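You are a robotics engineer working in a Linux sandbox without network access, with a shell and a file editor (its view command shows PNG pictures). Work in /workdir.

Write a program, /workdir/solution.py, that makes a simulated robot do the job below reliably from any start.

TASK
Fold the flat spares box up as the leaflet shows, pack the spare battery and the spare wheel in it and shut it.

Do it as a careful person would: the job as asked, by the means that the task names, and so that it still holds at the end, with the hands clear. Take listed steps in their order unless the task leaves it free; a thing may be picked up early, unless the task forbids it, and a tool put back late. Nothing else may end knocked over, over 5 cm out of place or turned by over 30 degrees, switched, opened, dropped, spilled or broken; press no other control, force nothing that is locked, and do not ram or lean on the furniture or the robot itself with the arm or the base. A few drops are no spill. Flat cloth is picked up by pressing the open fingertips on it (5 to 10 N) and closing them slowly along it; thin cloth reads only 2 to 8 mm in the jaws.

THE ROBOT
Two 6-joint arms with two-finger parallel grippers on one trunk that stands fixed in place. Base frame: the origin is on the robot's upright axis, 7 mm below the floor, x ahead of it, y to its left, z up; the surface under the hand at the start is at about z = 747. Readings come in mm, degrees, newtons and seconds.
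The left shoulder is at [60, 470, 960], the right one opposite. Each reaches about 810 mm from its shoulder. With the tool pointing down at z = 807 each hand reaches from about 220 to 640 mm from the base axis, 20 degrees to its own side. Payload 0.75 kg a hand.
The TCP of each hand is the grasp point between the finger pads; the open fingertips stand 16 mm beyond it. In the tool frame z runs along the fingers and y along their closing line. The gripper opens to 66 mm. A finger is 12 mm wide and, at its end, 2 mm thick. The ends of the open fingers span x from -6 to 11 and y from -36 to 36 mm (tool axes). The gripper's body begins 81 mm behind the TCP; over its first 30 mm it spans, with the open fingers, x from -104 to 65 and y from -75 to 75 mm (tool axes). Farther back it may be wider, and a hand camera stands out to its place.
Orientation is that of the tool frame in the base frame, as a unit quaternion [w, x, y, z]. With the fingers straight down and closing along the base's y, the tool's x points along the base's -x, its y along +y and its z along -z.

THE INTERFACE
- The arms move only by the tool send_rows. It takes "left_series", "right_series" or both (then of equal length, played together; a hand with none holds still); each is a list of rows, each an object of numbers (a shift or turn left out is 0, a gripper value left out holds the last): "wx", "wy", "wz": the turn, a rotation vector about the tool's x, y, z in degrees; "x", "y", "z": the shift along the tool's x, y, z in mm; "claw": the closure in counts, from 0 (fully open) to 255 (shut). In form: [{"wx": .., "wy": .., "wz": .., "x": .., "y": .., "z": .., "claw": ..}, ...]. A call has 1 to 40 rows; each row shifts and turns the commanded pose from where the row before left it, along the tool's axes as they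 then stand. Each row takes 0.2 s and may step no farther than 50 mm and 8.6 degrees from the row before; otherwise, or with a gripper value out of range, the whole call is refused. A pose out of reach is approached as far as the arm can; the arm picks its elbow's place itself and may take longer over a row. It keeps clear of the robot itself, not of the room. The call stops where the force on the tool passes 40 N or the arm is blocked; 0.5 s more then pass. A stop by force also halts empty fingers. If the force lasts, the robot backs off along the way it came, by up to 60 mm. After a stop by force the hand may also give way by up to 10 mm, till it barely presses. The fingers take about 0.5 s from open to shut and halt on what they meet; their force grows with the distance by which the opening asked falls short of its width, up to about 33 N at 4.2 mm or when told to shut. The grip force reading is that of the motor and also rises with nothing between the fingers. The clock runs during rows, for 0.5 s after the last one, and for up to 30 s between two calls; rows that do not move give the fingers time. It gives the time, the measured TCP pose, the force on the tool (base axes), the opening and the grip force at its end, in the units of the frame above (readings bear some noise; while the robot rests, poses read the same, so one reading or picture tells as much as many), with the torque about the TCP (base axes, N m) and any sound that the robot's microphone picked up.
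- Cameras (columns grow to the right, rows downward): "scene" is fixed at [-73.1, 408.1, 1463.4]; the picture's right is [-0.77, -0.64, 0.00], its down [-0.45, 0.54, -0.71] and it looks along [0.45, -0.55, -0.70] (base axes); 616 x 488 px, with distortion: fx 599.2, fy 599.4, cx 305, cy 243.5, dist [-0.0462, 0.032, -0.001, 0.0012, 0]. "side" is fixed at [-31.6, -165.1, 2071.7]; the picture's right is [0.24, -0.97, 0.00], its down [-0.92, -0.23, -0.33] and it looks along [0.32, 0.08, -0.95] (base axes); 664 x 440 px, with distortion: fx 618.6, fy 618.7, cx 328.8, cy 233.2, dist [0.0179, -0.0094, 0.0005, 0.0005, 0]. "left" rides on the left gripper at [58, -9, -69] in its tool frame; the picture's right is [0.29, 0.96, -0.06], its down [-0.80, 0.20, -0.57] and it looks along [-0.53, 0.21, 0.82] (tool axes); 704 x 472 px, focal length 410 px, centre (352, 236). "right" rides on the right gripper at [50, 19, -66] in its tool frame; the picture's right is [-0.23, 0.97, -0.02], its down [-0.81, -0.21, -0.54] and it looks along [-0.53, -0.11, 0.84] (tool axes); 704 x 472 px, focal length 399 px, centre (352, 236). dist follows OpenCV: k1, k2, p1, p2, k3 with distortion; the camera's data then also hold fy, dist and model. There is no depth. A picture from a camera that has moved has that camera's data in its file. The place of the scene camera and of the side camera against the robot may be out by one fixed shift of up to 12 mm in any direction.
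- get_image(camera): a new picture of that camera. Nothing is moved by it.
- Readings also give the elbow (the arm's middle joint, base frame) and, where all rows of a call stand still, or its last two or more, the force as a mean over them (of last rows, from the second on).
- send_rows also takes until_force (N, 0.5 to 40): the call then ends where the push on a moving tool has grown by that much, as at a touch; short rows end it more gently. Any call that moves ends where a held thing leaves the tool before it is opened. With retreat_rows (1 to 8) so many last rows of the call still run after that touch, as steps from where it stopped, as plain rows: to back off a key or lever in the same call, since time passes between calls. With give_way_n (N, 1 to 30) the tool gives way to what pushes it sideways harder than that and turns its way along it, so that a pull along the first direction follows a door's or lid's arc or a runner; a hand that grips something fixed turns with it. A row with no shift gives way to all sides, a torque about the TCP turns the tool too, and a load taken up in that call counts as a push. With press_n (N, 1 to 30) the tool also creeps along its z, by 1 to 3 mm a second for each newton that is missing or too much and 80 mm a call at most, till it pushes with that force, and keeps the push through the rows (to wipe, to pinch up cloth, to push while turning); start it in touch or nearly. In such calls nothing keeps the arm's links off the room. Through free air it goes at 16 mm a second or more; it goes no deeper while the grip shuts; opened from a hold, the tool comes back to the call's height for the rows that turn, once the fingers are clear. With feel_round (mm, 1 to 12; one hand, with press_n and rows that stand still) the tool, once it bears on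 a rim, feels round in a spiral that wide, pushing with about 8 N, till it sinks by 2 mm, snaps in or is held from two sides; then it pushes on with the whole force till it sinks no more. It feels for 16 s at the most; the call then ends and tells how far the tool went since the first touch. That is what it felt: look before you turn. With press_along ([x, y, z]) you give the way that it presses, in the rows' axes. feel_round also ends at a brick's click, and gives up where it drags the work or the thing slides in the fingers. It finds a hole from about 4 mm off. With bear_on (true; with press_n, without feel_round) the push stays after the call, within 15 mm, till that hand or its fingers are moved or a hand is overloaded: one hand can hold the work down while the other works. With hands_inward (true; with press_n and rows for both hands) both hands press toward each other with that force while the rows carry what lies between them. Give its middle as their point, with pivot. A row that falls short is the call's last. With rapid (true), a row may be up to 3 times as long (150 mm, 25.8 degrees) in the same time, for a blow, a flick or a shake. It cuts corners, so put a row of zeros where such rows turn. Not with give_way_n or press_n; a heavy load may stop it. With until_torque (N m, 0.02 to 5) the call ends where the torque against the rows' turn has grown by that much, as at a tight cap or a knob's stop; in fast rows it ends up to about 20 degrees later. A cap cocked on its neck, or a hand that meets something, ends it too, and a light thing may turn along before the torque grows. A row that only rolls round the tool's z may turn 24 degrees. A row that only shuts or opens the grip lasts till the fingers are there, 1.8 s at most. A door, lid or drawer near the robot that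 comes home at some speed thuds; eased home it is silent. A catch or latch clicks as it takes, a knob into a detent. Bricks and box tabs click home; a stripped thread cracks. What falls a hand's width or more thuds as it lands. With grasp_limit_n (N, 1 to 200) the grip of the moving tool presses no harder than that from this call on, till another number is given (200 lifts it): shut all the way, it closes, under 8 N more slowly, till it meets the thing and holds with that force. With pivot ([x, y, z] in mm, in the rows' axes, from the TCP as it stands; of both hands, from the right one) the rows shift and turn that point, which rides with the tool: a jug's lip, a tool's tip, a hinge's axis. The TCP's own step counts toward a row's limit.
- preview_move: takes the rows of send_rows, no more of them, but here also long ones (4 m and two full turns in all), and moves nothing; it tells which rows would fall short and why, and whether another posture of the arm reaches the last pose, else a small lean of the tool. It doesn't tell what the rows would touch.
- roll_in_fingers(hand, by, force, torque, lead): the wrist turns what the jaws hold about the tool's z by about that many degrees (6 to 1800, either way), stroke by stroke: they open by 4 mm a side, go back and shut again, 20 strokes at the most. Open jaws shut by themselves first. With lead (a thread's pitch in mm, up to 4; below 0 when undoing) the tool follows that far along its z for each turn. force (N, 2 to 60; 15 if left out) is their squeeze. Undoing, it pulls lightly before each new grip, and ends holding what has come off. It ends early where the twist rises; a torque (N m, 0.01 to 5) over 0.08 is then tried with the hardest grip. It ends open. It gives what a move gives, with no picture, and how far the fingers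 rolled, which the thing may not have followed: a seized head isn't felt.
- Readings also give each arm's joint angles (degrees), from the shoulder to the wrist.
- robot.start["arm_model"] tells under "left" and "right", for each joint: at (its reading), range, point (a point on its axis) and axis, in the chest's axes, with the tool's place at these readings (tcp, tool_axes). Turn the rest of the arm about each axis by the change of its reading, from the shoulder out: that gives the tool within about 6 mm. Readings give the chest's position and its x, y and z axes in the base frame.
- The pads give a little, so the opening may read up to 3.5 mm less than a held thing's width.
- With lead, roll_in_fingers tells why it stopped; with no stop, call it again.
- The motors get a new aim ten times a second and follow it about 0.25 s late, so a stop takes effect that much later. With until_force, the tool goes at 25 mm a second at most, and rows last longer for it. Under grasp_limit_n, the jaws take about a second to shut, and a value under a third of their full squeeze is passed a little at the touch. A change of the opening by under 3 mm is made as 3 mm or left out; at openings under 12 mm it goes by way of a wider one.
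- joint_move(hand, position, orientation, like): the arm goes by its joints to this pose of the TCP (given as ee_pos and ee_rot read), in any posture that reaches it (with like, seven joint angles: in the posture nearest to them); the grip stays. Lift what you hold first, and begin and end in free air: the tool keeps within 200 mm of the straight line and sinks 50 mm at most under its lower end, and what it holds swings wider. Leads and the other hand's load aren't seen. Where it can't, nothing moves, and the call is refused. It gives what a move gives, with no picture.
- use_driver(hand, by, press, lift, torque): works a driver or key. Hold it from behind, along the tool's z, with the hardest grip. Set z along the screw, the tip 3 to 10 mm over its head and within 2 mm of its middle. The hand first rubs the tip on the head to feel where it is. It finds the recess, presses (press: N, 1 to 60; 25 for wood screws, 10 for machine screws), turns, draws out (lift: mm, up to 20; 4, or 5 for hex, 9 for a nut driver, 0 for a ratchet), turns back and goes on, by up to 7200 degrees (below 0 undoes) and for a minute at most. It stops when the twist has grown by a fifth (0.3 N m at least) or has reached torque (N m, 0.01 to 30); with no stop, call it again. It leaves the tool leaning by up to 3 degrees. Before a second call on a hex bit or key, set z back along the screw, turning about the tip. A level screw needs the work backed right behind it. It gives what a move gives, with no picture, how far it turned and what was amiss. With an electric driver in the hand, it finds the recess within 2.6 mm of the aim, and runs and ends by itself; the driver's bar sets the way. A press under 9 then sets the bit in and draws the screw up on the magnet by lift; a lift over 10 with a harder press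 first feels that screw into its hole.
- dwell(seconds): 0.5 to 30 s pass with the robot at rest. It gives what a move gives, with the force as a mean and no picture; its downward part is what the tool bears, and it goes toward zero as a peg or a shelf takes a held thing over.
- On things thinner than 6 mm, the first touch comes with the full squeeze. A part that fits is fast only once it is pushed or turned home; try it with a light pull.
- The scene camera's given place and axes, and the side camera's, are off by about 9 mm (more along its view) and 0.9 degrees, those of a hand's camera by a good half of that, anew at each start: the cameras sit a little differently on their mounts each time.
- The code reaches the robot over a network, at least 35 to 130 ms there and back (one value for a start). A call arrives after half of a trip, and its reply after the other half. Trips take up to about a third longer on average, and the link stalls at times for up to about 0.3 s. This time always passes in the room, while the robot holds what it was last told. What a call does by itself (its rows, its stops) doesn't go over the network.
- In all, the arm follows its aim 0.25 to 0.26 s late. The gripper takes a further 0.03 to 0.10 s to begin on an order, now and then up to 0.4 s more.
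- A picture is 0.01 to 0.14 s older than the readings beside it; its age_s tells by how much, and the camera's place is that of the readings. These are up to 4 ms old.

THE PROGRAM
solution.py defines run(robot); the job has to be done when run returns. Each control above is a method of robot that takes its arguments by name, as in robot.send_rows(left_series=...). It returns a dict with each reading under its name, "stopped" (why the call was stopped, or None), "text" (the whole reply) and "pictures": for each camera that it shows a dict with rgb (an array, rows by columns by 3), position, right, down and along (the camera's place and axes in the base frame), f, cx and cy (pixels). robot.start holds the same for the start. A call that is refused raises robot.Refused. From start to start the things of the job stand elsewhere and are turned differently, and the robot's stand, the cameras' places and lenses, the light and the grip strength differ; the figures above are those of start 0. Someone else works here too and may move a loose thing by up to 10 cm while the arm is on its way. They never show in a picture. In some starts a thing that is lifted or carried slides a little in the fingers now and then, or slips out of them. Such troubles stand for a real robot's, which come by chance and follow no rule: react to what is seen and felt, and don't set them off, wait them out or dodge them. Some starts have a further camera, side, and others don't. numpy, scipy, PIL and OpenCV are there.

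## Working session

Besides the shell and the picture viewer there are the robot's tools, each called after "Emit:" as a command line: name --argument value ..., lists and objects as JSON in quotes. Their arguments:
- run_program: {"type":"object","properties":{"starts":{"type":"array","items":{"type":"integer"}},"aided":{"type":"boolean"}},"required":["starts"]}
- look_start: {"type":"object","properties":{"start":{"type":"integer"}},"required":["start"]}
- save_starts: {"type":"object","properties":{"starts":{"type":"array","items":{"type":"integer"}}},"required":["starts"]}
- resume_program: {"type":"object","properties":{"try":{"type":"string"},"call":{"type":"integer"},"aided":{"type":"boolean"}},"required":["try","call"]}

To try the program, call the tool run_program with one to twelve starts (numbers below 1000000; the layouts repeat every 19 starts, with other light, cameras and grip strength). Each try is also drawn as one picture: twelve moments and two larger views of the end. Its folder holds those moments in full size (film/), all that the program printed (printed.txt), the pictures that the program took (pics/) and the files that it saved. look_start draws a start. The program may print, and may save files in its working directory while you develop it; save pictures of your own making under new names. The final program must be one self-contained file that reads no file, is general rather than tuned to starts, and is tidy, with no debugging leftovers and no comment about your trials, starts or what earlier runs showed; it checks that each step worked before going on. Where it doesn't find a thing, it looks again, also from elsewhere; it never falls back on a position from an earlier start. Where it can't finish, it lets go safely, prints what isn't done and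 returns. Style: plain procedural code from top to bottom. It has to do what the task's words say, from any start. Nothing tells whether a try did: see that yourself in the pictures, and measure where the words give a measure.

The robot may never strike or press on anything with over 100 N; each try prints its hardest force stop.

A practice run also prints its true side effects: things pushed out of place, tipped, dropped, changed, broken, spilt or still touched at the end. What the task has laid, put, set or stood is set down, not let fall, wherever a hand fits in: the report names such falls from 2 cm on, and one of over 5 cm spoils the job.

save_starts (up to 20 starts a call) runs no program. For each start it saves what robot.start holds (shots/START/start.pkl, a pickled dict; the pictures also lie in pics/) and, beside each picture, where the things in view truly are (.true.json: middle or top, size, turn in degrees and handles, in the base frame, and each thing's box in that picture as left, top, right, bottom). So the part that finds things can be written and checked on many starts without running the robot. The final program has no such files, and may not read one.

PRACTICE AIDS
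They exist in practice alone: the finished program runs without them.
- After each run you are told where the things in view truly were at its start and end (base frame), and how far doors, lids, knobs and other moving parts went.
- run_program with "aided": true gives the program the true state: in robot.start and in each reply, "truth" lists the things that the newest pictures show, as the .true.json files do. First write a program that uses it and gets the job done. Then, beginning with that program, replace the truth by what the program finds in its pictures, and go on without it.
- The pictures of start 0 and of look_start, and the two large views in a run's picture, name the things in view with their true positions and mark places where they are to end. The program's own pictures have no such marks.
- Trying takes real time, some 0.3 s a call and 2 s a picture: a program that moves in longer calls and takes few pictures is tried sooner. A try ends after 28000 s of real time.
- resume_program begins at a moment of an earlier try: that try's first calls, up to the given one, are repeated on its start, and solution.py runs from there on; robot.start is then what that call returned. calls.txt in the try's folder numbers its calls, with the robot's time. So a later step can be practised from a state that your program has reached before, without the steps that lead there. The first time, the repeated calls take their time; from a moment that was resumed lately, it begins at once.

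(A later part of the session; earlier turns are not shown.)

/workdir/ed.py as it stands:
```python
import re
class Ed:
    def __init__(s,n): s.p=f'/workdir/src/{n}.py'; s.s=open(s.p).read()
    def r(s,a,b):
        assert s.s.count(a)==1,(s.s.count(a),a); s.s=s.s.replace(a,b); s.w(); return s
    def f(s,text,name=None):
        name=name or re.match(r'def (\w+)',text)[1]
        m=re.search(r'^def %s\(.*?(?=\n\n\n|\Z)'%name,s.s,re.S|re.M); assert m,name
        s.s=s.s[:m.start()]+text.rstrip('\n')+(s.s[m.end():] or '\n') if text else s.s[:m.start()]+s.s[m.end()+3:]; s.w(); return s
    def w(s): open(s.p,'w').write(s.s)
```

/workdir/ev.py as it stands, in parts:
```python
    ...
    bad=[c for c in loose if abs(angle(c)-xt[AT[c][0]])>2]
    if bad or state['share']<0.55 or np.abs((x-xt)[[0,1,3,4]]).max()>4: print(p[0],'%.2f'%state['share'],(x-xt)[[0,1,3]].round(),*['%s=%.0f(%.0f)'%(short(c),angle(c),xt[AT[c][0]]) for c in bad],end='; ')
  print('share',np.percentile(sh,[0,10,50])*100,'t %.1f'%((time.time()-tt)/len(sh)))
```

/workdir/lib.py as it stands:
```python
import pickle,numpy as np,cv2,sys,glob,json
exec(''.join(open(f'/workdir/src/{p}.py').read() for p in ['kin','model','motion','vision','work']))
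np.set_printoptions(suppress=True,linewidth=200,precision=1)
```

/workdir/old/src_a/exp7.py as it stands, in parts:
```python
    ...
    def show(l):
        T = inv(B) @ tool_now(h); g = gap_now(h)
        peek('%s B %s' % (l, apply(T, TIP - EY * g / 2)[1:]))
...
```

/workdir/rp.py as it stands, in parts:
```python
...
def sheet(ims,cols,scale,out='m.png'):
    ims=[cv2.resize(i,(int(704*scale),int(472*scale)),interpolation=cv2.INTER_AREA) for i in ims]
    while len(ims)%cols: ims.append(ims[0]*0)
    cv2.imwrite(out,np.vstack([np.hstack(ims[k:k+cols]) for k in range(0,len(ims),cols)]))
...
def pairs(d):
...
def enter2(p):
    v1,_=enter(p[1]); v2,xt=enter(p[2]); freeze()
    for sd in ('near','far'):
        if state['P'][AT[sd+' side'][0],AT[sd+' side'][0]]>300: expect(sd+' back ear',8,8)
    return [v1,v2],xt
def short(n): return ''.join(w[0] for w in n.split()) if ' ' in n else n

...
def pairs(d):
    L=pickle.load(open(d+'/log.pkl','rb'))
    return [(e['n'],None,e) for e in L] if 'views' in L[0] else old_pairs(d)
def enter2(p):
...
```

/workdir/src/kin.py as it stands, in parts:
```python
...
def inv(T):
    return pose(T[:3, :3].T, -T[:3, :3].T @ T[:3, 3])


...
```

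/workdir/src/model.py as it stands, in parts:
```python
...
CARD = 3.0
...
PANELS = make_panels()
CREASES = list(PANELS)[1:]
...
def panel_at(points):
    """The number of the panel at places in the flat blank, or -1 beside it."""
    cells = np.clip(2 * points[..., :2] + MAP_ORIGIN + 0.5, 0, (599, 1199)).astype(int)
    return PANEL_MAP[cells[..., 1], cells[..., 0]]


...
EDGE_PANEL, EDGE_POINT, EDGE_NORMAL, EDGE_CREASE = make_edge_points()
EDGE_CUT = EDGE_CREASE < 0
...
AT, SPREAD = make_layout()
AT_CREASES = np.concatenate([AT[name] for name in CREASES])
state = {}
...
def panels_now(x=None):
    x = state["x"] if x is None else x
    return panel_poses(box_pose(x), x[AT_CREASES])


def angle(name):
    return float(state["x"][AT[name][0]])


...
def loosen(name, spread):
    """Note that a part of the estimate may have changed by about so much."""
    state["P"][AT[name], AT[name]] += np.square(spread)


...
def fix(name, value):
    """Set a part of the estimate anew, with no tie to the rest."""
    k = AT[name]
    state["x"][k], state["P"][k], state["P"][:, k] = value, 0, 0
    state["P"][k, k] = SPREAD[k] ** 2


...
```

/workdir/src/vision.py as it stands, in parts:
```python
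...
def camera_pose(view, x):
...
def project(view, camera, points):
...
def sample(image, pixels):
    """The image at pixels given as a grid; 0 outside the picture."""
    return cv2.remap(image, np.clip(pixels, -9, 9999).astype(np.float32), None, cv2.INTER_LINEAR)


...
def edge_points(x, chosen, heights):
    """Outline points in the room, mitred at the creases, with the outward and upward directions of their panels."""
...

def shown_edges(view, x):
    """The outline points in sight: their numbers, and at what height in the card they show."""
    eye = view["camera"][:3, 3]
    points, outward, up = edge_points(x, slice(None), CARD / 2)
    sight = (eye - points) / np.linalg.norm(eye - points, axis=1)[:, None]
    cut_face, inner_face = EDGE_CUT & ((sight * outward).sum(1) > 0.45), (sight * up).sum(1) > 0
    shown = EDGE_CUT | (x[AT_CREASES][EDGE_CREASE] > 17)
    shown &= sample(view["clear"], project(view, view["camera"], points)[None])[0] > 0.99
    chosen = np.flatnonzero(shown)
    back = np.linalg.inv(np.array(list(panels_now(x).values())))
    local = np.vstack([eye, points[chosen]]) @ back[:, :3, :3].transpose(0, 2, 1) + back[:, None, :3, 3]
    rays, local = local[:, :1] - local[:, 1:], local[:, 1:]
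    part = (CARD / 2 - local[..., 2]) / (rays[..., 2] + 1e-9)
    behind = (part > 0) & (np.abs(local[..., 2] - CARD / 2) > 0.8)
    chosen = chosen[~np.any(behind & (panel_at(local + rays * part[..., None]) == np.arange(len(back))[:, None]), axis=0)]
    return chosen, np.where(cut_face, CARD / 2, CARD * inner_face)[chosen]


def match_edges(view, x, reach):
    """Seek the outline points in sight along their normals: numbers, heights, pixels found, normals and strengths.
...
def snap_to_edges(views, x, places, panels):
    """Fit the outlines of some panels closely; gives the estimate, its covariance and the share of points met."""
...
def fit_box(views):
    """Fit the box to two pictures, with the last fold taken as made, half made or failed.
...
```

View /workdir/runs/065_start13/film.png

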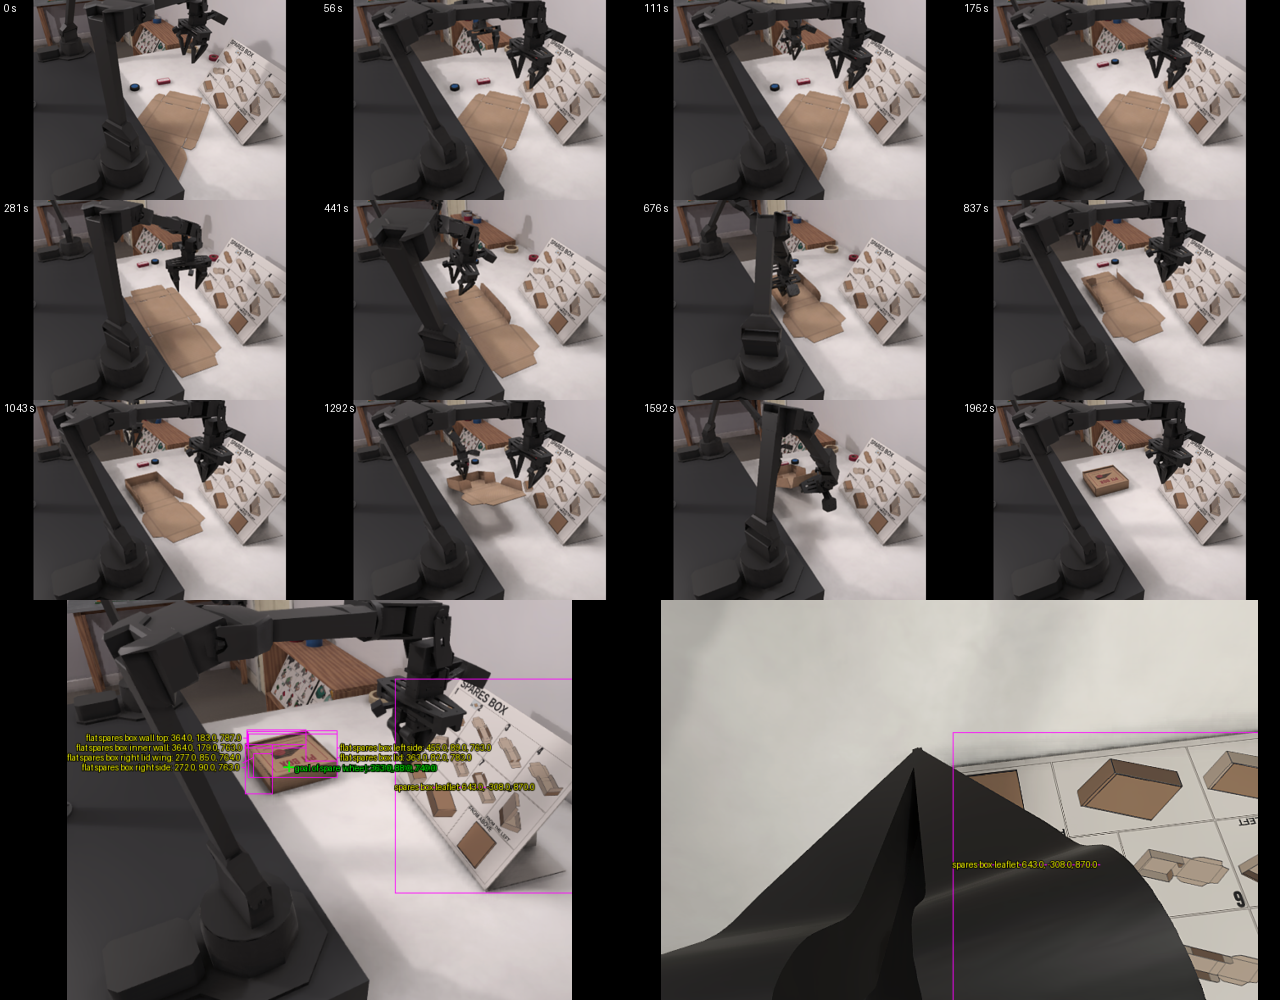

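```bash
cd /workdir && cat tr.sh; grep -n "== 9" runs/065_start*/out.txt; for s in 17 2; do echo "## $s"; sed -n '/^== 9/,/^== 10/p' runs/065_start$s/trace.txt | grep -E "roll_front|press_rim" | sed 's/lock_front>//; s/roll_front>//' | grep -v travel | head -34 | cut -c1-120; done
```

```text
#!/bin/bash
# tr.sh run from to
awk -v a=$2 -v b=$3 '/^#/{n=substr($1,2)+0} n>=a&&n<=b' runs/$1*/trace.txt | grep -v -e view_from -e 'withdraw>' -e '>travel' | sed -E 's/ [a-z_]+>([a-z_]+>[a-z_]+) / \1 /' | cut -c1-${4:-150}
runs/065_start13/out.txt:36:== 9 roll and lock the front wall #440 t905
runs/065_start17/out.txt:32:== 9 roll and lock the front wall #376 t796
runs/065_start2/out.txt:31:== 9 roll and lock the front wall #364 t754
runs/065_start8/out.txt:31:== 9 roll and lock the front wall #367 t763
## 17
#420 arrive l g0/26 F(-6,2,5) m(-2,2,0) | (349,10,0) 0
#421 arrive>settle l g0/26 F(-6,3,4) m(0,2,-1) | (349,10,0) 0
#422 arrive>settle l g0/26 F(1,0,-6) m(0,1,0) | (349,10,0) 0
#423 arrive>settle l g0/26 F(-4,-1,-5) m(-1,0,1) | (349,10,0) 0
#424 arrive l g0/26 F(-4,2,5) m(1,0,1) | (349,10,0) 0
#425 _run_code>roll_front l g0/26 F(-2,2,-5) m(0,0,0) | (349,10,0) 0
#426 _run_code>roll_front l g57/0 F(-8,7,3) m(2,0,-1) | (349,10,0) 0 inner=7 rim=8 front=84 nfe=89 ns=88
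#427 _run_code>roll_front l g58/2 F(-4,4,6) m(2,-5,5) | (349,10,0) 0 rim=78 inner=12 front=89
#428 _run_code>roll_front l g47/1 F(-5,8,11) m(2,1,1) | (349,10,0) 0 rim=85 front=84 inner=34 fs=90 ns=90
#429 _run_code>roll_front l g42/0 F(-3,4,7) m(1,0,-1) | (349,10,0) 0 front=88 rim=96 inner=37 ffe=90
#430 _run_code>roll_front l g34/2 F(-6,5,8) m(0,-2,1) | (349,10,0) 0 inner=44
#431 _run_code>roll_front l g25/1 F(-6,6,5) m(0,-3,2) | (349,10,0) 0 inner=55
#432 _run_code>roll_front l g26/2 F(2,-3,6) m(0,-1,-2) | (349,10,0) 0 inner=62
#433 insist l g26/2 F(1,-3,5) m(0,-1,-2) | (349,10,0) 0
#434 _run_code>roll_front l g8/22 F(2,-5,-5) m(0,0,-1) | (349,10,0) 0 front=90 inner=109 rim=71
#435 stay l g8/22 F(3,-4,-7) m(0,0,-1) | (349,10,0) 0
#436 stay l g8/22 F(9,-13,9) m(0,0,-1) | (349,10,0) 0
#437 stay l g8/22 F(2,-5,-4) m(0,0,-1) | (349,10,0) 0
#438 let_go>stay l g32/0 F(2,-3,-5) m(0,0,-1) | (349,10,0) 0
#439 let_go>shift_hand l g32/0 F(-1,2,-6) m(1,-1,0) | (349,10,0) 0
#452 press_rim>arrive l g0/25 F(0,2,4) m(-1,0,1) | (347,8,0) 0
#453 press_rim>arrive>settle l g0/25 F(-7,9,1) m(0,-1,1) | (347,8,0) 0
#454 press_rim>arrive>settle l g0/25 F(1,-2,3) m(0,0,0) | (347,8,0) 0
#455 press_rim>arrive l g0/25 F(0,-1,5) m(0,1,1) | (347,8,0) 0
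#456 press_rim>stay l g0/25 F(4,-5,19) m(0,0,1) | (347,8,0) 0 inner=108
#457 press_rim>stay l g0/25 F(0,0,22) m(0,1,1) | (347,8,0) 0
#458 press_rim>stay l g0/25 F(0,-2,29) m(0,1,1) | (347,8,0) 0
#459 press_rim>wait | (347,8,0) 0
#460 press_rim>shift_hand l g0/25 F(0,0,-6) m(1,0,-2) | (347,8,0) 0
#473 press_rim>arrive l g0/26 F(1,-1,4) m(0,-1,0) | (346,7,0) 0
#474 press_rim>arrive>settle l g0/25 F(-2,3,2) m(0,-1,-1) | (346,7,0) 0
#475 press_rim>arrive>settle l g0/25 F(-6,6,2) m(0,0,-1) | (346,7,0) 0
#476 press_rim>arrive>settle l g0/26 F(-5,5,2) m(0,0,-1) | (346,7,0) 0
#477 press_rim>arrive>settle l g0/26 F(-6,8,2) m(0,0,-1) | (346,7,0) 0
## 2
#403 arrive l g0/15 F(-8,2,4) m(-4,2,-1) | (351,11,1) 0
#404 arrive>settle l g0/15 F(-1,2,-7) m(0,0,0) | (351,11,1) 0
#405 arrive l g0/16 F(-6,2,6) m(-2,0,-1) | (351,11,1) 0
#406 _run_code>roll_front l g0/15 F(-7,4,4) m(-1,1,-2) | (351,11,1) 0
#407 _run_code>roll_front l g59/0 F(-8,8,1) m(1,0,-1) | (352,11,1) 0 inner=6 rim=7 front=84 nfe=89 ns=88
#408 _run_code>roll_front l g57/1 F(-3,3,8) m(1,-4,5) | (352,11,1) 0 rim=79 inner=12 front=88
#409 _run_code>roll_front l g47/1 F(-5,7,11) m(1,1,0) | (352,11,1) 0 rim=84 front=84 inner=37 fs=90 ns=90
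#410 _run_code>roll_front l g43/2 F(-2,4,6) m(0,1,-2) | (352,11,1) 0 front=88 rim=94 inner=42 ffe=90
#411 _run_code>roll_front l g34/2 F(-6,6,6) m(0,-2,0) | (352,11,1) 0 inner=46 rim=97
#412 _run_code>roll_front l g25/2 F(-6,5,5) m(0,-3,2) | (352,11,1) 0 inner=55
#413 _run_code>roll_front l g26/2 F(4,-6,4) m(-1,-1,0) | (352,11,1) 0 inner=62
#414 insist l g26/2 F(4,-4,5) m(-1,-1,-1) | (352,11,1) 0
#415 _run_code>roll_front l g8/20 F(5,-11,-5) m(-2,0,0) | (351,11,1) 0 front=90 inner=109 rim=71
#416 stay l g9/8 F(6,-10,-7) m(-2,0,0) | (351,11,1) 0
#417 stay l g9/6 F(10,-15,4) m(-2,0,-1) | (351,11,1) 0 inner=100 rim=80
#418 stay l g9/7 F(3,-7,-6) m(-2,0,-1) | (351,12,1) 0
#419 let_go>stay l g32/0 F(4,-6,-6) m(-1,1,-1) | (351,12,1) 0 inner=99
#420 let_go>shift_hand l g32/0 F(-2,0,-6) m(1,0,-1) | (351,12,1) 0
#434 press_rim>arrive l g0/16 F(2,-2,4) m(-1,0,0) | (349,10,1) 0
#435 press_rim>arrive>settle l g0/16 F(-8,8,2) m(-1,0,-1) | (349,10,1) 0
#436 press_rim>arrive>settle l g0/16 F(-8,10,0) m(0,0,-1) | (349,10,1) 0
#437 press_rim>arrive l g0/16 F(-2,3,1) m(0,1,0) | (349,10,1) 0
#438 press_rim>stay l g0/15 F(-3,3,11) m(0,1,0) | (349,10,1) 0
#439 press_rim>stay l g0/16 F(5,-7,17) m(0,1,-1) | (349,10,1) 0 rim=87 inner=92
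#440 press_rim>stay l g0/16 F(6,-8,21) m(0,1,-2) | (350,10,1) 0 rim=92 inner=88
#441 press_rim>wait | (350,10,1) 0
#442 press_rim>shift_hand l g0/16 F(0,0,-6) m(2,0,1) | (350,11,1) 0
```

```bash
cd /workdir && cat mkmark.py; for s in 13 8; do sed -n '/^== 9/,/^== 10/p' runs/065_start$s/trace.txt | grep -E "roll_front" | sed 's/lock_front>//; s/roll_front>//' | tail -8 | cut -c1-120; done; sed -n '/^== 9/,$p' runs/065_start17/out.txt | head -4;  ./tr.sh 065_start17 505 530 130 | grep -v settle
```

```text
import pickle,sys
# mkmark.py run call step
d,n,k=sys.argv[1],int(sys.argv[2]),int(sys.argv[3])
e=[e for e in pickle.load(open(f'runs/{d}/log.pkl','rb')) if e['n']==n][0]
open(f'runs/{d}/at_{n}.pkl','wb').write(pickle.dumps((n,k,e['state'])))
#499 _run_code>roll_front l g26/3 F(-5,8,7) m(0,0,1) | (351,9,1) 0 inner=62
#500 insist l g26/2 F(-5,7,6) m(0,0,-1) | (351,9,1) 0
#501 _run_code>roll_front l g8/32 F(9,-12,-7) m(1,0,-1) | (351,8,0) 0 front=90 inner=110 rim=70
#502 stay l g9/7 F(4,-7,-9) m(1,0,-1) | (351,8,0) 0
#503 stay l g9/7 F(9,-13,2) m(0,0,-2) | (351,8,0) 0 inner=106 rim=74
#504 stay l g9/7 F(2,-4,-9) m(0,0,-2) | (351,8,1) 0
#505 let_go>stay l g32/0 F(-2,2,-6) m(-1,2,-2) | (350,9,1) 0 inner=103 rim=76
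#506 let_go>shift_hand l g32/0 F(-2,2,-6) m(1,-1,0) | (350,9,1) 0
#422 _run_code>roll_front l g27/1 F(-4,4,7) m(1,-1,7) | (344,14,1) 0 inner=57
#423 insist l g28/2 F(2,-1,8) m(2,-1,3) | (344,14,1) 0 inner=58
#424 _run_code>roll_front l g8/27 F(3,-3,-1) m(3,0,3) | (344,14,0) 0 front=90 inner=109 rim=71
#425 stay l g9/8 F(3,-4,-1) m(3,0,3) | (344,14,0) 0
#426 stay l g9/5 F(3,-4,7) m(3,0,2) | (344,14,0) 0 inner=100 rim=80
#427 stay l g9/6 F(-2,0,-11) m(2,0,3) | (344,14,1) 1
#428 let_go>stay l g32/0 F(3,-3,-5) m(3,-1,6) | (343,14,1) 0
#429 let_go>shift_hand l g32/0 F(-1,1,-6) m(4,-2,7) | (343,14,1) 0
== 9 roll and lock the front wall #376 t796
 #382 80% (347,10,0)
 #412 82% (348,11,1) front=14
 #445 77% (346,8,0) front=89 rim=71(70) inner=85(108)
#511 hold_down>arrive r g0/26 F(1,2,4) m(-1,0,1) | (344,3,0) 0
#514 hold_down>arrive r g0/26 F(-6,-7,5) m(0,0,0) | (344,4,0) 0
#515 hold_down>stay r g0/26 F(1,1,16) m(0,1,0) | (344,4,0) 0
#517 press_rim>arrive l g0/24 F(3,-2,4) m(0,-1,2) | (344,4,0) 0
#522 press_rim>arrive l g0/24 F(0,-3,3) m(0,1,1) | (344,4,0) 0
#523 press_rim>stay l g0/24 F(0,-1,12) m(0,1,1) | (344,4,0) 0
#524 press_rim>stay l g0/24 F(2,-3,18) m(0,1,1) | (344,4,0) 0 inner=105
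#525 press_rim>stay l g0/25 F(1,-3,26) m(0,2,0) | (344,4,0) 0
#526 press_rim>wait | (344,4,0) 0
#527 press_rim>shift_hand l g0/25 F(-1,1,-5) m(1,0,1) | (344,4,0) 0
```

```bash
cd /workdir && sed -n '/^== 20/,$p' runs/065_start8/out.txt | cut -c1-60; sed -n '/^== 20/,$p' runs/065_start8/trace.txt | grep -E "tuck|push_lid" | head -24 | cut -c1-130 | sed 's/shut_lid>//'; echo; sed -n '/^== 20/,$p' runs/065_start2/trace.txt | grep -E "tuck|push_lid" | head -24 | cut -c1-130 | sed 's/shut_lid>//'; grep -A1 "^#605" runs/065_start8/trace.txt;  grep  "^#60[0-4]" runs/065_start8/trace.txt
```

```text
== 20 shut the lid #748 t1543
 #754 78% (356,97,1)
 #760 70% (356,98,1) inner=102(97)
 #804 0% (355,94,0) rim=79(88) inner=102(91) back=90(50) lid
Trying to shut the lid: the box does not look as it should.
 #816 0% (355,94,0) front=89 rim=79(88) inner=102(91) back=9
Trying to shut the lid: the box does not look as it should.
 #828 49% (356,94,0) front=78(89) rim=89 inner=81(91) back=6
 #834 57% (356,99,1) front=83(89) rim=81(88) inner=85(91) li
   #847 ['shut_lid', 'push_lid'] stopped in row 15 (right ha
Trying to shut the lid: stopped in row 15 (right hand): the 
 #861 51% (369,104,6) inner=83(92) back=58(54) lid=53(57) fl
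 #867 66% (370,105,6) inner=83(92) ffe=80(90) fw=101(89)
 #908 50% (359,102,1) rim=82(90) inner=83(89) back=95(87) li
DONE #908 t1908
#773 _run_code>push_lid r g0/24 F(-7,-10,3) m(0,-2,1) | (352,102,1) 0 lid=23 back=91
#776 _run_code>push_lid r g0/24 F(-7,-9,6) m(-1,1,3) | (352,102,1) 0 lid=62
#779 tuck_flap>travel l g40/0 F(-8,5,-1) m(0,2,0) | (352,103,1) 0
#780 tuck_flap>settle l g40/0 F(-7,6,0) m(0,0,0) | (352,103,1) 0
#781 _run_code>tuck_flap l g41/0 F(2,-1,5) m(0,0,0) | (352,102,1) 0 flap=77 lid=72
#782 _run_code>tuck_flap r g0/24 F(-7,-8,2) m(-4,0,1) | (352,102,1) 0 back=89
#783 tuck_flap>settle r g0/23 F(-7,-8,3) m(0,0,-1) | (352,102,1) 0
#784 _run_code>tuck_flap r g0/24 F(-8,-11,3) m(1,-3,0) | (352,106,1) 0 flap=87 back=90 lid=70
#785 tuck_flap>insist l g41/1 F(-6,8,3) m(1,3,-1) | (352,107,1) 0 flap=102
#786 tuck_flap>insist l g41/1 F(-8,9,3) m(1,0,1) | (352,107,1) 0 flap=119
#787 tuck_flap>insist l g40/1 F(-7,8,2) m(0,-1,0) | (352,107,1) 0 flap=128
#788 tuck_flap>insist l g40/2 F(2,0,4) m(0,-1,1) | (352,107,1) 0
#789 tuck_flap>insist l g40/2 F(3,-1,6) m(-1,0,0) | (351,108,1) 0 flap=126 lid=75
#790 tuck_flap>insist l g40/3 F(3,-2,5) m(-1,0,0) | (351,108,1) 0 lid=79
#791 tuck_flap>insist l g40/3 F(1,0,4) m(-1,0,0) | (351,108,1) 0
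#792 tuck_flap>insist l g41/4 F(-2,1,-6) m(1,-2,2) | (353,109,1) 0 flap=122
#793 tuck_flap>insist l g43/11 F(-7,7,4) m(1,-3,3) | (353,109,1) 0 flap=119
#794 tuck_flap>insist l g45/19 F(-6,7,5) m(1,-1,3) | (353,109,1) 0 flap=105
#795 _run_code>tuck_flap l g39/0 F(-2,-2,19) m(-5,4,-3) | (351,109,1) 0 rim=87 flap=90 inner=92 lid=90
#796 tuck_flap>wait | (351,109,1) 0
#797 tuck_flap>shift_hand l g39/0 F(-1,0,-6) m(1,1,-1) | (351,109,1) 0
#798 tuck_flap>shift_hand r g0/24 F(7,9,-4) m(1,1,-1) | (351,109,1) 0 flap=75 lid=67 back=84 fbe=89 nbe=89
#844 _run_code>push_lid r g0/23 F(-7,-9,2) m(0,0,0) | (351,102,1) 0 lid=59 back=62
#847 _run_code>push_lid r g0/0 F(2,2,1) m(21,-8,28) | (366,110,7) 0 lid=56 back=75 nw=85 fw=89 nbe=123 fbe=128

#765 _run_code>push_lid r g0/17 F(-6,-10,4) m(1,-1,0) | (355,97,1) 0 lid=24 back=91
#768 _run_code>push_lid r g0/16 F(-6,-8,8) m(0,2,4) | (357,98,1) 0 lid=62
#771 tuck_flap>travel l g40/0 F(-8,6,1) m(0,1,0) | (357,98,1) 0
#772 _run_code>tuck_flap l g40/0 F(2,0,6) m(0,0,1) | (357,97,1) 0 flap=75 lid=72
#773 _run_code>tuck_flap r g0/16 F(-6,-8,4) m(-1,1,0) | (357,97,1) 0
#774 tuck_flap>settle r g0/16 F(-3,-4,3) m(-1,1,0) | (357,97,1) 0
#775 tuck_flap>settle r g0/16 F(-7,-8,4) m(1,0,0) | (357,97,1) 0
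#776 tuck_flap>settle r g0/16 F(8,9,-6) m(0,0,0) | (357,97,1) 0
#777 _run_code>tuck_flap r g0/16 F(-7,-10,3) m(0,-3,-2) | (356,100,1) 0 flap=81
#778 tuck_flap>insist l g40/1 F(-7,7,2) m(1,2,-1) | (357,101,1) 0 flap=101
#779 tuck_flap>insist l g40/1 F(-7,9,3) m(1,1,0) | (357,101,1) 0 flap=114
#780 tuck_flap>insist l g40/1 F(-6,10,3) m(1,1,0) | (357,101,1) 0 flap=123
#781 tuck_flap>insist l g40/1 F(4,2,5) m(1,0,0) | (357,101,1) 0
#782 tuck_flap>insist l g40/2 F(2,2,6) m(0,-2,1) | (356,101,1) 0 lid=75
#783 tuck_flap>insist l g41/2 F(2,0,5) m(-1,-1,1) | (356,101,1) 0 lid=80
#784 tuck_flap>insist l g41/3 F(2,-1,5) m(-1,-1,0) | (355,101,1) 0 flap=122 lid=81
#785 tuck_flap>insist l g41/3 F(-2,1,-6) m(-1,-2,1) | (355,102,1) 0 flap=117
#786 tuck_flap>insist l g42/4 F(-7,7,3) m(0,-1,0) | (356,103,1) 0 flap=106
#787 tuck_flap>insist l g40/0 F(-2,1,1) m(0,1,0) | (356,103,1) 0 back=89 flap=94
#788 tuck_flap>insist l g40/0 F(0,0,4) m(0,1,0) r g0/16 F(-5,-6,2) m(-1,-1,-1) | (356,103,1) 0 lid=82
#789 _run_code>tuck_flap l g40/1 F(-1,-2,21) m(-5,4,-2) | (356,103,1) 0 flap=89 lid=91
#790 tuck_flap>wait | (356,103,1) 0
#791 tuck_flap>shift_hand l g40/0 F(-1,0,-6) m(1,1,-1) | (356,104,1) 0
#792 tuck_flap>shift_hand r g0/16 F(7,8,-6) m(0,1,0) | (356,104,1) 0 back=87
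#605 hold_down>arrive>travel l g0/22 F(-9,14,0) m(-1,10,5) | (350,104,1) 0
    left hand out of reach, approached as far as the arm can: row 18 (row 18: the arm would meet the other arm; short by 11.0 mm and 2.0 degrees)
#601 look>view_from>travel r g66/0 F(8,9,2) m(-1,0,0) | (350,104,1) 0
#603 look>view_from>travel r g66/0 F(-10,-10,-4) m(2,0,0) | (350,104,1) 0
```

```bash
cd /workdir && export OMP_NUM_THREADS=1 OPENBLAS_NUM_THREADS=1; sed -n '/^== 20/,$p' runs/065_start13/trace.txt | grep -E "tuck|push_lid" | head -26 | cut -c1-130 | sed 's/shut_lid>//' | grep "=";  sed -n '/^== 20/,$p' runs/065_start13/out.txt | cut -c1-40 | tr '\n' ' '; cat > sh2.py <<'E'
exec(open('rp.py').read())
ims=[]
for a in sys.argv[1:]:
    d,i=a.split(':'); P=pairs('runs/'+d); p=[p for p in P if p[2]['truth'].get('lid',0)>50][int(i)]
    views,xt=enter2(p)
    for n in ('front','rim','inner'): fix(n,90)
    fix('flap',88); fix('back',88); loosen('back',1.3)
    s=fit_box(views)
    print(a,s,(state['x']-xt)[[0,1,3]],*['%s=%.0f(%.0f)'%(short(c),angle(c),xt[AT[c][0]]) for c in ('back','lid','flap')])
    for v in views:
        im=v['rgb'][:,:,::-1].copy()
        ch,h,found,n,s=match_edges(v,state['x'],2.5); px=project(v,v['camera'],edge_points(state['x'],ch,h)[0])
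        for q,ss,hh in zip(px,s,h): cv2.circle(im,tuple(np.round(q).astype(int).tolist()),1,(0,0,255) if ss<0.35 else (255,255,0) if hh==1.5 else (0,255,0),-1)
        ims.append(im)
sheet(ims[:4],2,1.0)
E
python3 sh2.py 065_start13:0 065_start2:0 065_start8:0 065_start8:-1 062_start10:0
```

```text
#848 _run_code>push_lid r g0/25 F(-7,-11,3) m(0,0,1) | (358,93,0) 0 lid=26 back=90
#851 _run_code>push_lid r g0/25 F(-5,-9,6) m(0,1,4) | (358,94,0) 0 lid=62
#855 _run_code>tuck_flap l g40/1 F(3,-1,5) m(-1,0,0) | (358,94,0) 0 lid=72
#856 _run_code>tuck_flap r g0/25 F(-6,-8,5) m(-2,1,2) | (358,94,0) 0 flap=76
#859 _run_code>tuck_flap r g0/26 F(-8,-10,3) m(1,-2,-1) | (358,100,0) 0 flap=87
#860 tuck_flap>insist l g40/0 F(-9,9,2) m(2,2,-1) | (359,101,-1) 0 flap=106
#861 tuck_flap>insist l g40/1 F(-7,9,3) m(1,2,0) | (359,101,-1) 0 flap=117
#862 tuck_flap>insist l g40/1 F(-6,10,3) m(0,0,0) | (359,101,-1) 0 flap=125
#864 tuck_flap>insist l g40/2 F(4,-1,6) m(-1,-1,1) | (359,101,-1) 0 lid=76
#865 tuck_flap>insist l g40/2 F(3,-1,4) m(-1,-1,0) | (359,101,-1) 0 lid=80
#867 tuck_flap>insist l g41/4 F(-2,2,-4) m(-1,-1,0) | (359,102,0) 0 flap=121
#868 tuck_flap>insist l g43/11 F(-8,7,4) m(1,-2,1) | (360,102,-1) 0 flap=112
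#869 tuck_flap>insist l g45/16 F(-8,8,4) m(1,-1,3) | (360,102,-1) 0 flap=104
#870 _run_code>tuck_flap l g40/1 F(0,-1,18) m(-3,4,-1) | (360,102,-1) 0 flap=89 lid=90
#873 tuck_flap>shift_hand r g0/25 F(7,8,-4) m(0,0,-1) | (360,103,-1) 0 back=87 lid=88
== 20 shut the lid #827 t1728  #833 74% (354,95,0) rim=82(89) inner=99  #839 69% (354,96,0) rim=82(89) inner=99  #879 49% (354,98,-1) ERR(-2,-7,0) rim=8  #885 0% (354,98,-1) ERR(-2,-7,0) rim=82 Trying to shut the lid: the box does not  #897 54% (354,98,0) ERR(-2,-7,0) front=  #903 54% (355,101,0) rim=57(89) inner=9    #907 ['grip_wall', 'arrive'] stopped  Trying to shut the lid: stopped in row 1  #919 59% (358,85,0) ERR(-2,-6,0) rim=58 DONE #919 t1946 065_start13:0 0.48702101359703337 [-1.8  0.2  0. ] back=87(87) lid=86(88) flap=88(90)
065_start2:0 0 [ 1.9 -8.5 -0.2] back=88(87) lid=90(91) flap=88(88)
065_start8:0 0 [  6.4 -14.2   0. ] back=88(50) lid=90(55) flap=88(74)
065_start8:-1 0.49206349206349204 [ 4.9 -7.3  0.5] back=94(87) lid=84(93) flap=88(87)
062_start10:0 0.5469314079422383 [ 2.2 -0.9  0. ] back=89(89) lid=89(92) flap=88(88)
```

View /workdir/m.png

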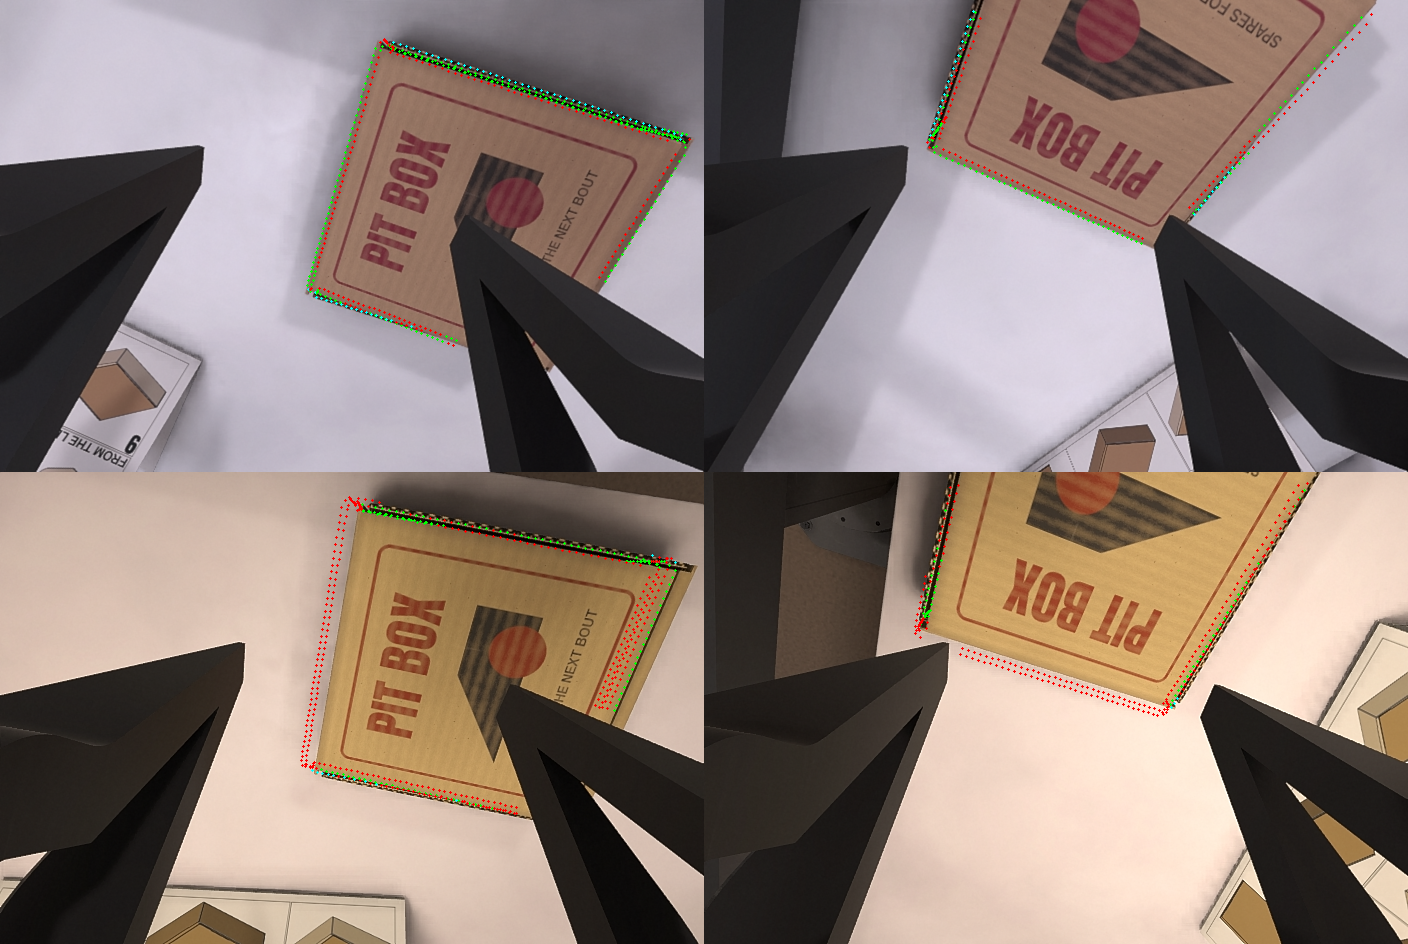

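```bash
cd /workdir && export OMP_NUM_THREADS=1 OPENBLAS_NUM_THREADS=1; cat > t.py <<'E'
exec(open('rp.py').read())
from collections import defaultdict
N=list(PANELS)
for d,i in (('065_start2',-1),('065_start2',-3)):
    p=pairs('runs/'+d)[i]; views,xt=enter2(p); state['x']=xt
    for c in CREASES: fix(c,angle(c))
    for n,v in enumerate(views): v.update(number=n,camera=camera_pose(v,xt))
    x,_,s=snap_to_edges(views,xt,np.r_[0,1,3,AT['shake']],np.arange(15)); print(d,s,(x-xt)[:4])
    C=defaultdict(list)
    for v in views:
        ch,h,found,n,s=match_edges(v,x,2.5); r=((project(v,v['camera'],edge_points(x,ch,h)[0])-found)*n).sum(1)
        for c,hh,ss,rr in zip(ch,h,s,r): C[short(N[EDGE_PANEL[c]]),short(CREASES[EDGE_CREASE[c]]) if EDGE_CREASE[c]>=0 else '-',hh].append((ss>0.35,(ss>0.35)&(abs(rr)<1.2),rr))
    for k,a in C.items():
        a=np.array(a)
        if len(a)>20: print(*k,len(a),int(a[:,0].sum()),int(a[:,1].sum()),'%.1f'%np.median(a[:,2]),end='; ')
E
python3 t.py
```

```text
065_start2 0.32051282051282054 [ 3.6  0.2  0.  -0.3]
floor ns 3.0 44 0 0 -2.5; front rim 3.0 23 0 0 -0.5; rim rim 0.0 23 23 23 0.0; rim inner 0.0 23 23 23 -0.5; inner inner 0.0 23 23 23 0.5; back lid 3.0 84 43 27 -2.0; lid fw 0.0 72 57 24 -1.5; lid flap 0.0 21 21 21 -1.0; lid nw 0.0 62 60 28 -0.5; lid lid 0.0 83 40 24 2.5; flap flap 3.0 21 0 0 -1.5; ns ns 3.0 44 0 0 2.5; nw nw 3.0 62 0 0 2.5; fs - 1.5 74 74 53 -1.0; fw fw 3.0 72 0 0 0.5; 065_start2 0.8194308145240432 [ 4.1  0.1  0.  -0. ]
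floor fs 3.0 78 78 78 0.5; floor back 3.0 44 39 33 -1.0; floor ns 3.0 66 66 60 0.0; front rim 3.0 23 0 0 -2.5; rim rim 0.0 23 23 23 0.5; rim inner 0.0 23 23 23 1.0; inner inner 0.0 23 23 23 -1.0; back - 3.0 33 32 31 -0.5; back back 3.0 44 39 33 1.0; lid fw 3.0 43 43 43 0.5; ns nbe 3.0 22 22 20 -1.0; ns - 1.5 33 22 9 -1.5; ns ns 3.0 67 67 60 0.0; nbe - 3.0 42 36 32 0.0; nbe - 1.5 23 22 21 0.0; fs - 1.5 77 76 73 -0.5; fs fbe 3.0 22 22 18 0.5; fs fs 3.0 78 78 77 -0.5; fbe - 1.5 26 25 23 0.0; fbe - 3.0 42 26 15 -1.0; fw - 1.5 37 37 25 -1.0; fw fw 3.0 42 42 42 -0.5; 
```

```bash
cd /workdir && export OMP_NUM_THREADS=1 OPENBLAS_NUM_THREADS=1; cat > t2.py <<'E'
from ed import *
v=Ed('vision')
v.f('''def shown_edges(view, x):
    """The outline points in sight: their numbers, and at what height in the card they show."""
    eye = view["camera"][:3, 3]
    points, outward, up = edge_points(x, slice(None), CARD / 2)
    sight = (eye - points) / np.linalg.norm(eye - points, axis=1)[:, None]
    heights = np.where(EDGE_CUT & ((sight * outward).sum(1) > 0.45), CARD / 2, CARD * ((sight * up).sum(1) > 0))
    points = edge_points(x, slice(None), heights)[0]
    clear = sample(view["clear"], project(view, view["camera"], points)[None])[0] > 0.99
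    chosen = np.flatnonzero(clear & (EDGE_CUT | (x[AT_CREASES][EDGE_CREASE] > 17)))
    back = np.linalg.inv(np.array(list(panels_now(x).values())))
    local = np.vstack([eye, points[chosen]]) @ back[:, :3, :3].transpose(0, 2, 1) + back[:, None, :3, 3]
    rays, local = local[:, :1] - local[:, 1:], local[:, 1:]
    part = (CARD / 2 - local[..., 2]) / (rays[..., 2] + 1e-9)
    behind = (part > 0) & (np.abs(local[..., 2] - CARD / 2) > 0.8)
    chosen = chosen[~np.any(behind & (panel_at(local + rays * part[..., None]) == np.arange(len(back))[:, None]), axis=0)]
    return chosen, heights[chosen]
''')
E
python3 t2.py; python3 t.py | head -2 | cut -c1-400; python3 sh2.py 065_start13:0 065_start2:0 065_start8:0 065_start8:-1 062_start10:0
```

```text
065_start2 0.5363825363825364 [3.7 1.5 0.  0. ]
rim rim 0.0 23 23 23 0.5; rim inner 0.0 23 23 19 -1.0; inner inner 0.0 23 23 19 1.0; lid fw 0.0 72 49 23 -1.5; lid flap 0.0 21 21 21 0.0; lid nw 0.0 62 55 10 -1.7; lid lid 0.0 82 82 66 1.0; fs - 1.5 73 73 41 -1.0; 065_start2 0.845691382765531 [ 4.1  0.1  0.  -0. ]
065_start13:0 0.703971119133574 [-2.1 -0.4  0.2] back=88(87) lid=86(88) flap=88(90)
065_start2:0 0.7199170124481328 [ 3.4  1.3 -0.1] back=88(87) lid=90(91) flap=88(88)
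065_start8:0 0.532967032967033 [  6.9 -29.8   0.6] back=88(50) lid=20(55) flap=88(74)
065_start8:-1 0.7973484848484849 [ 5.3 -2.3  0.2] back=88(87) lid=91(93) flap=88(87)
062_start10:0 0.6030341340075853 [ 1.9 -0.7  0. ] back=90(89) lid=91(92) flap=88(88)
```

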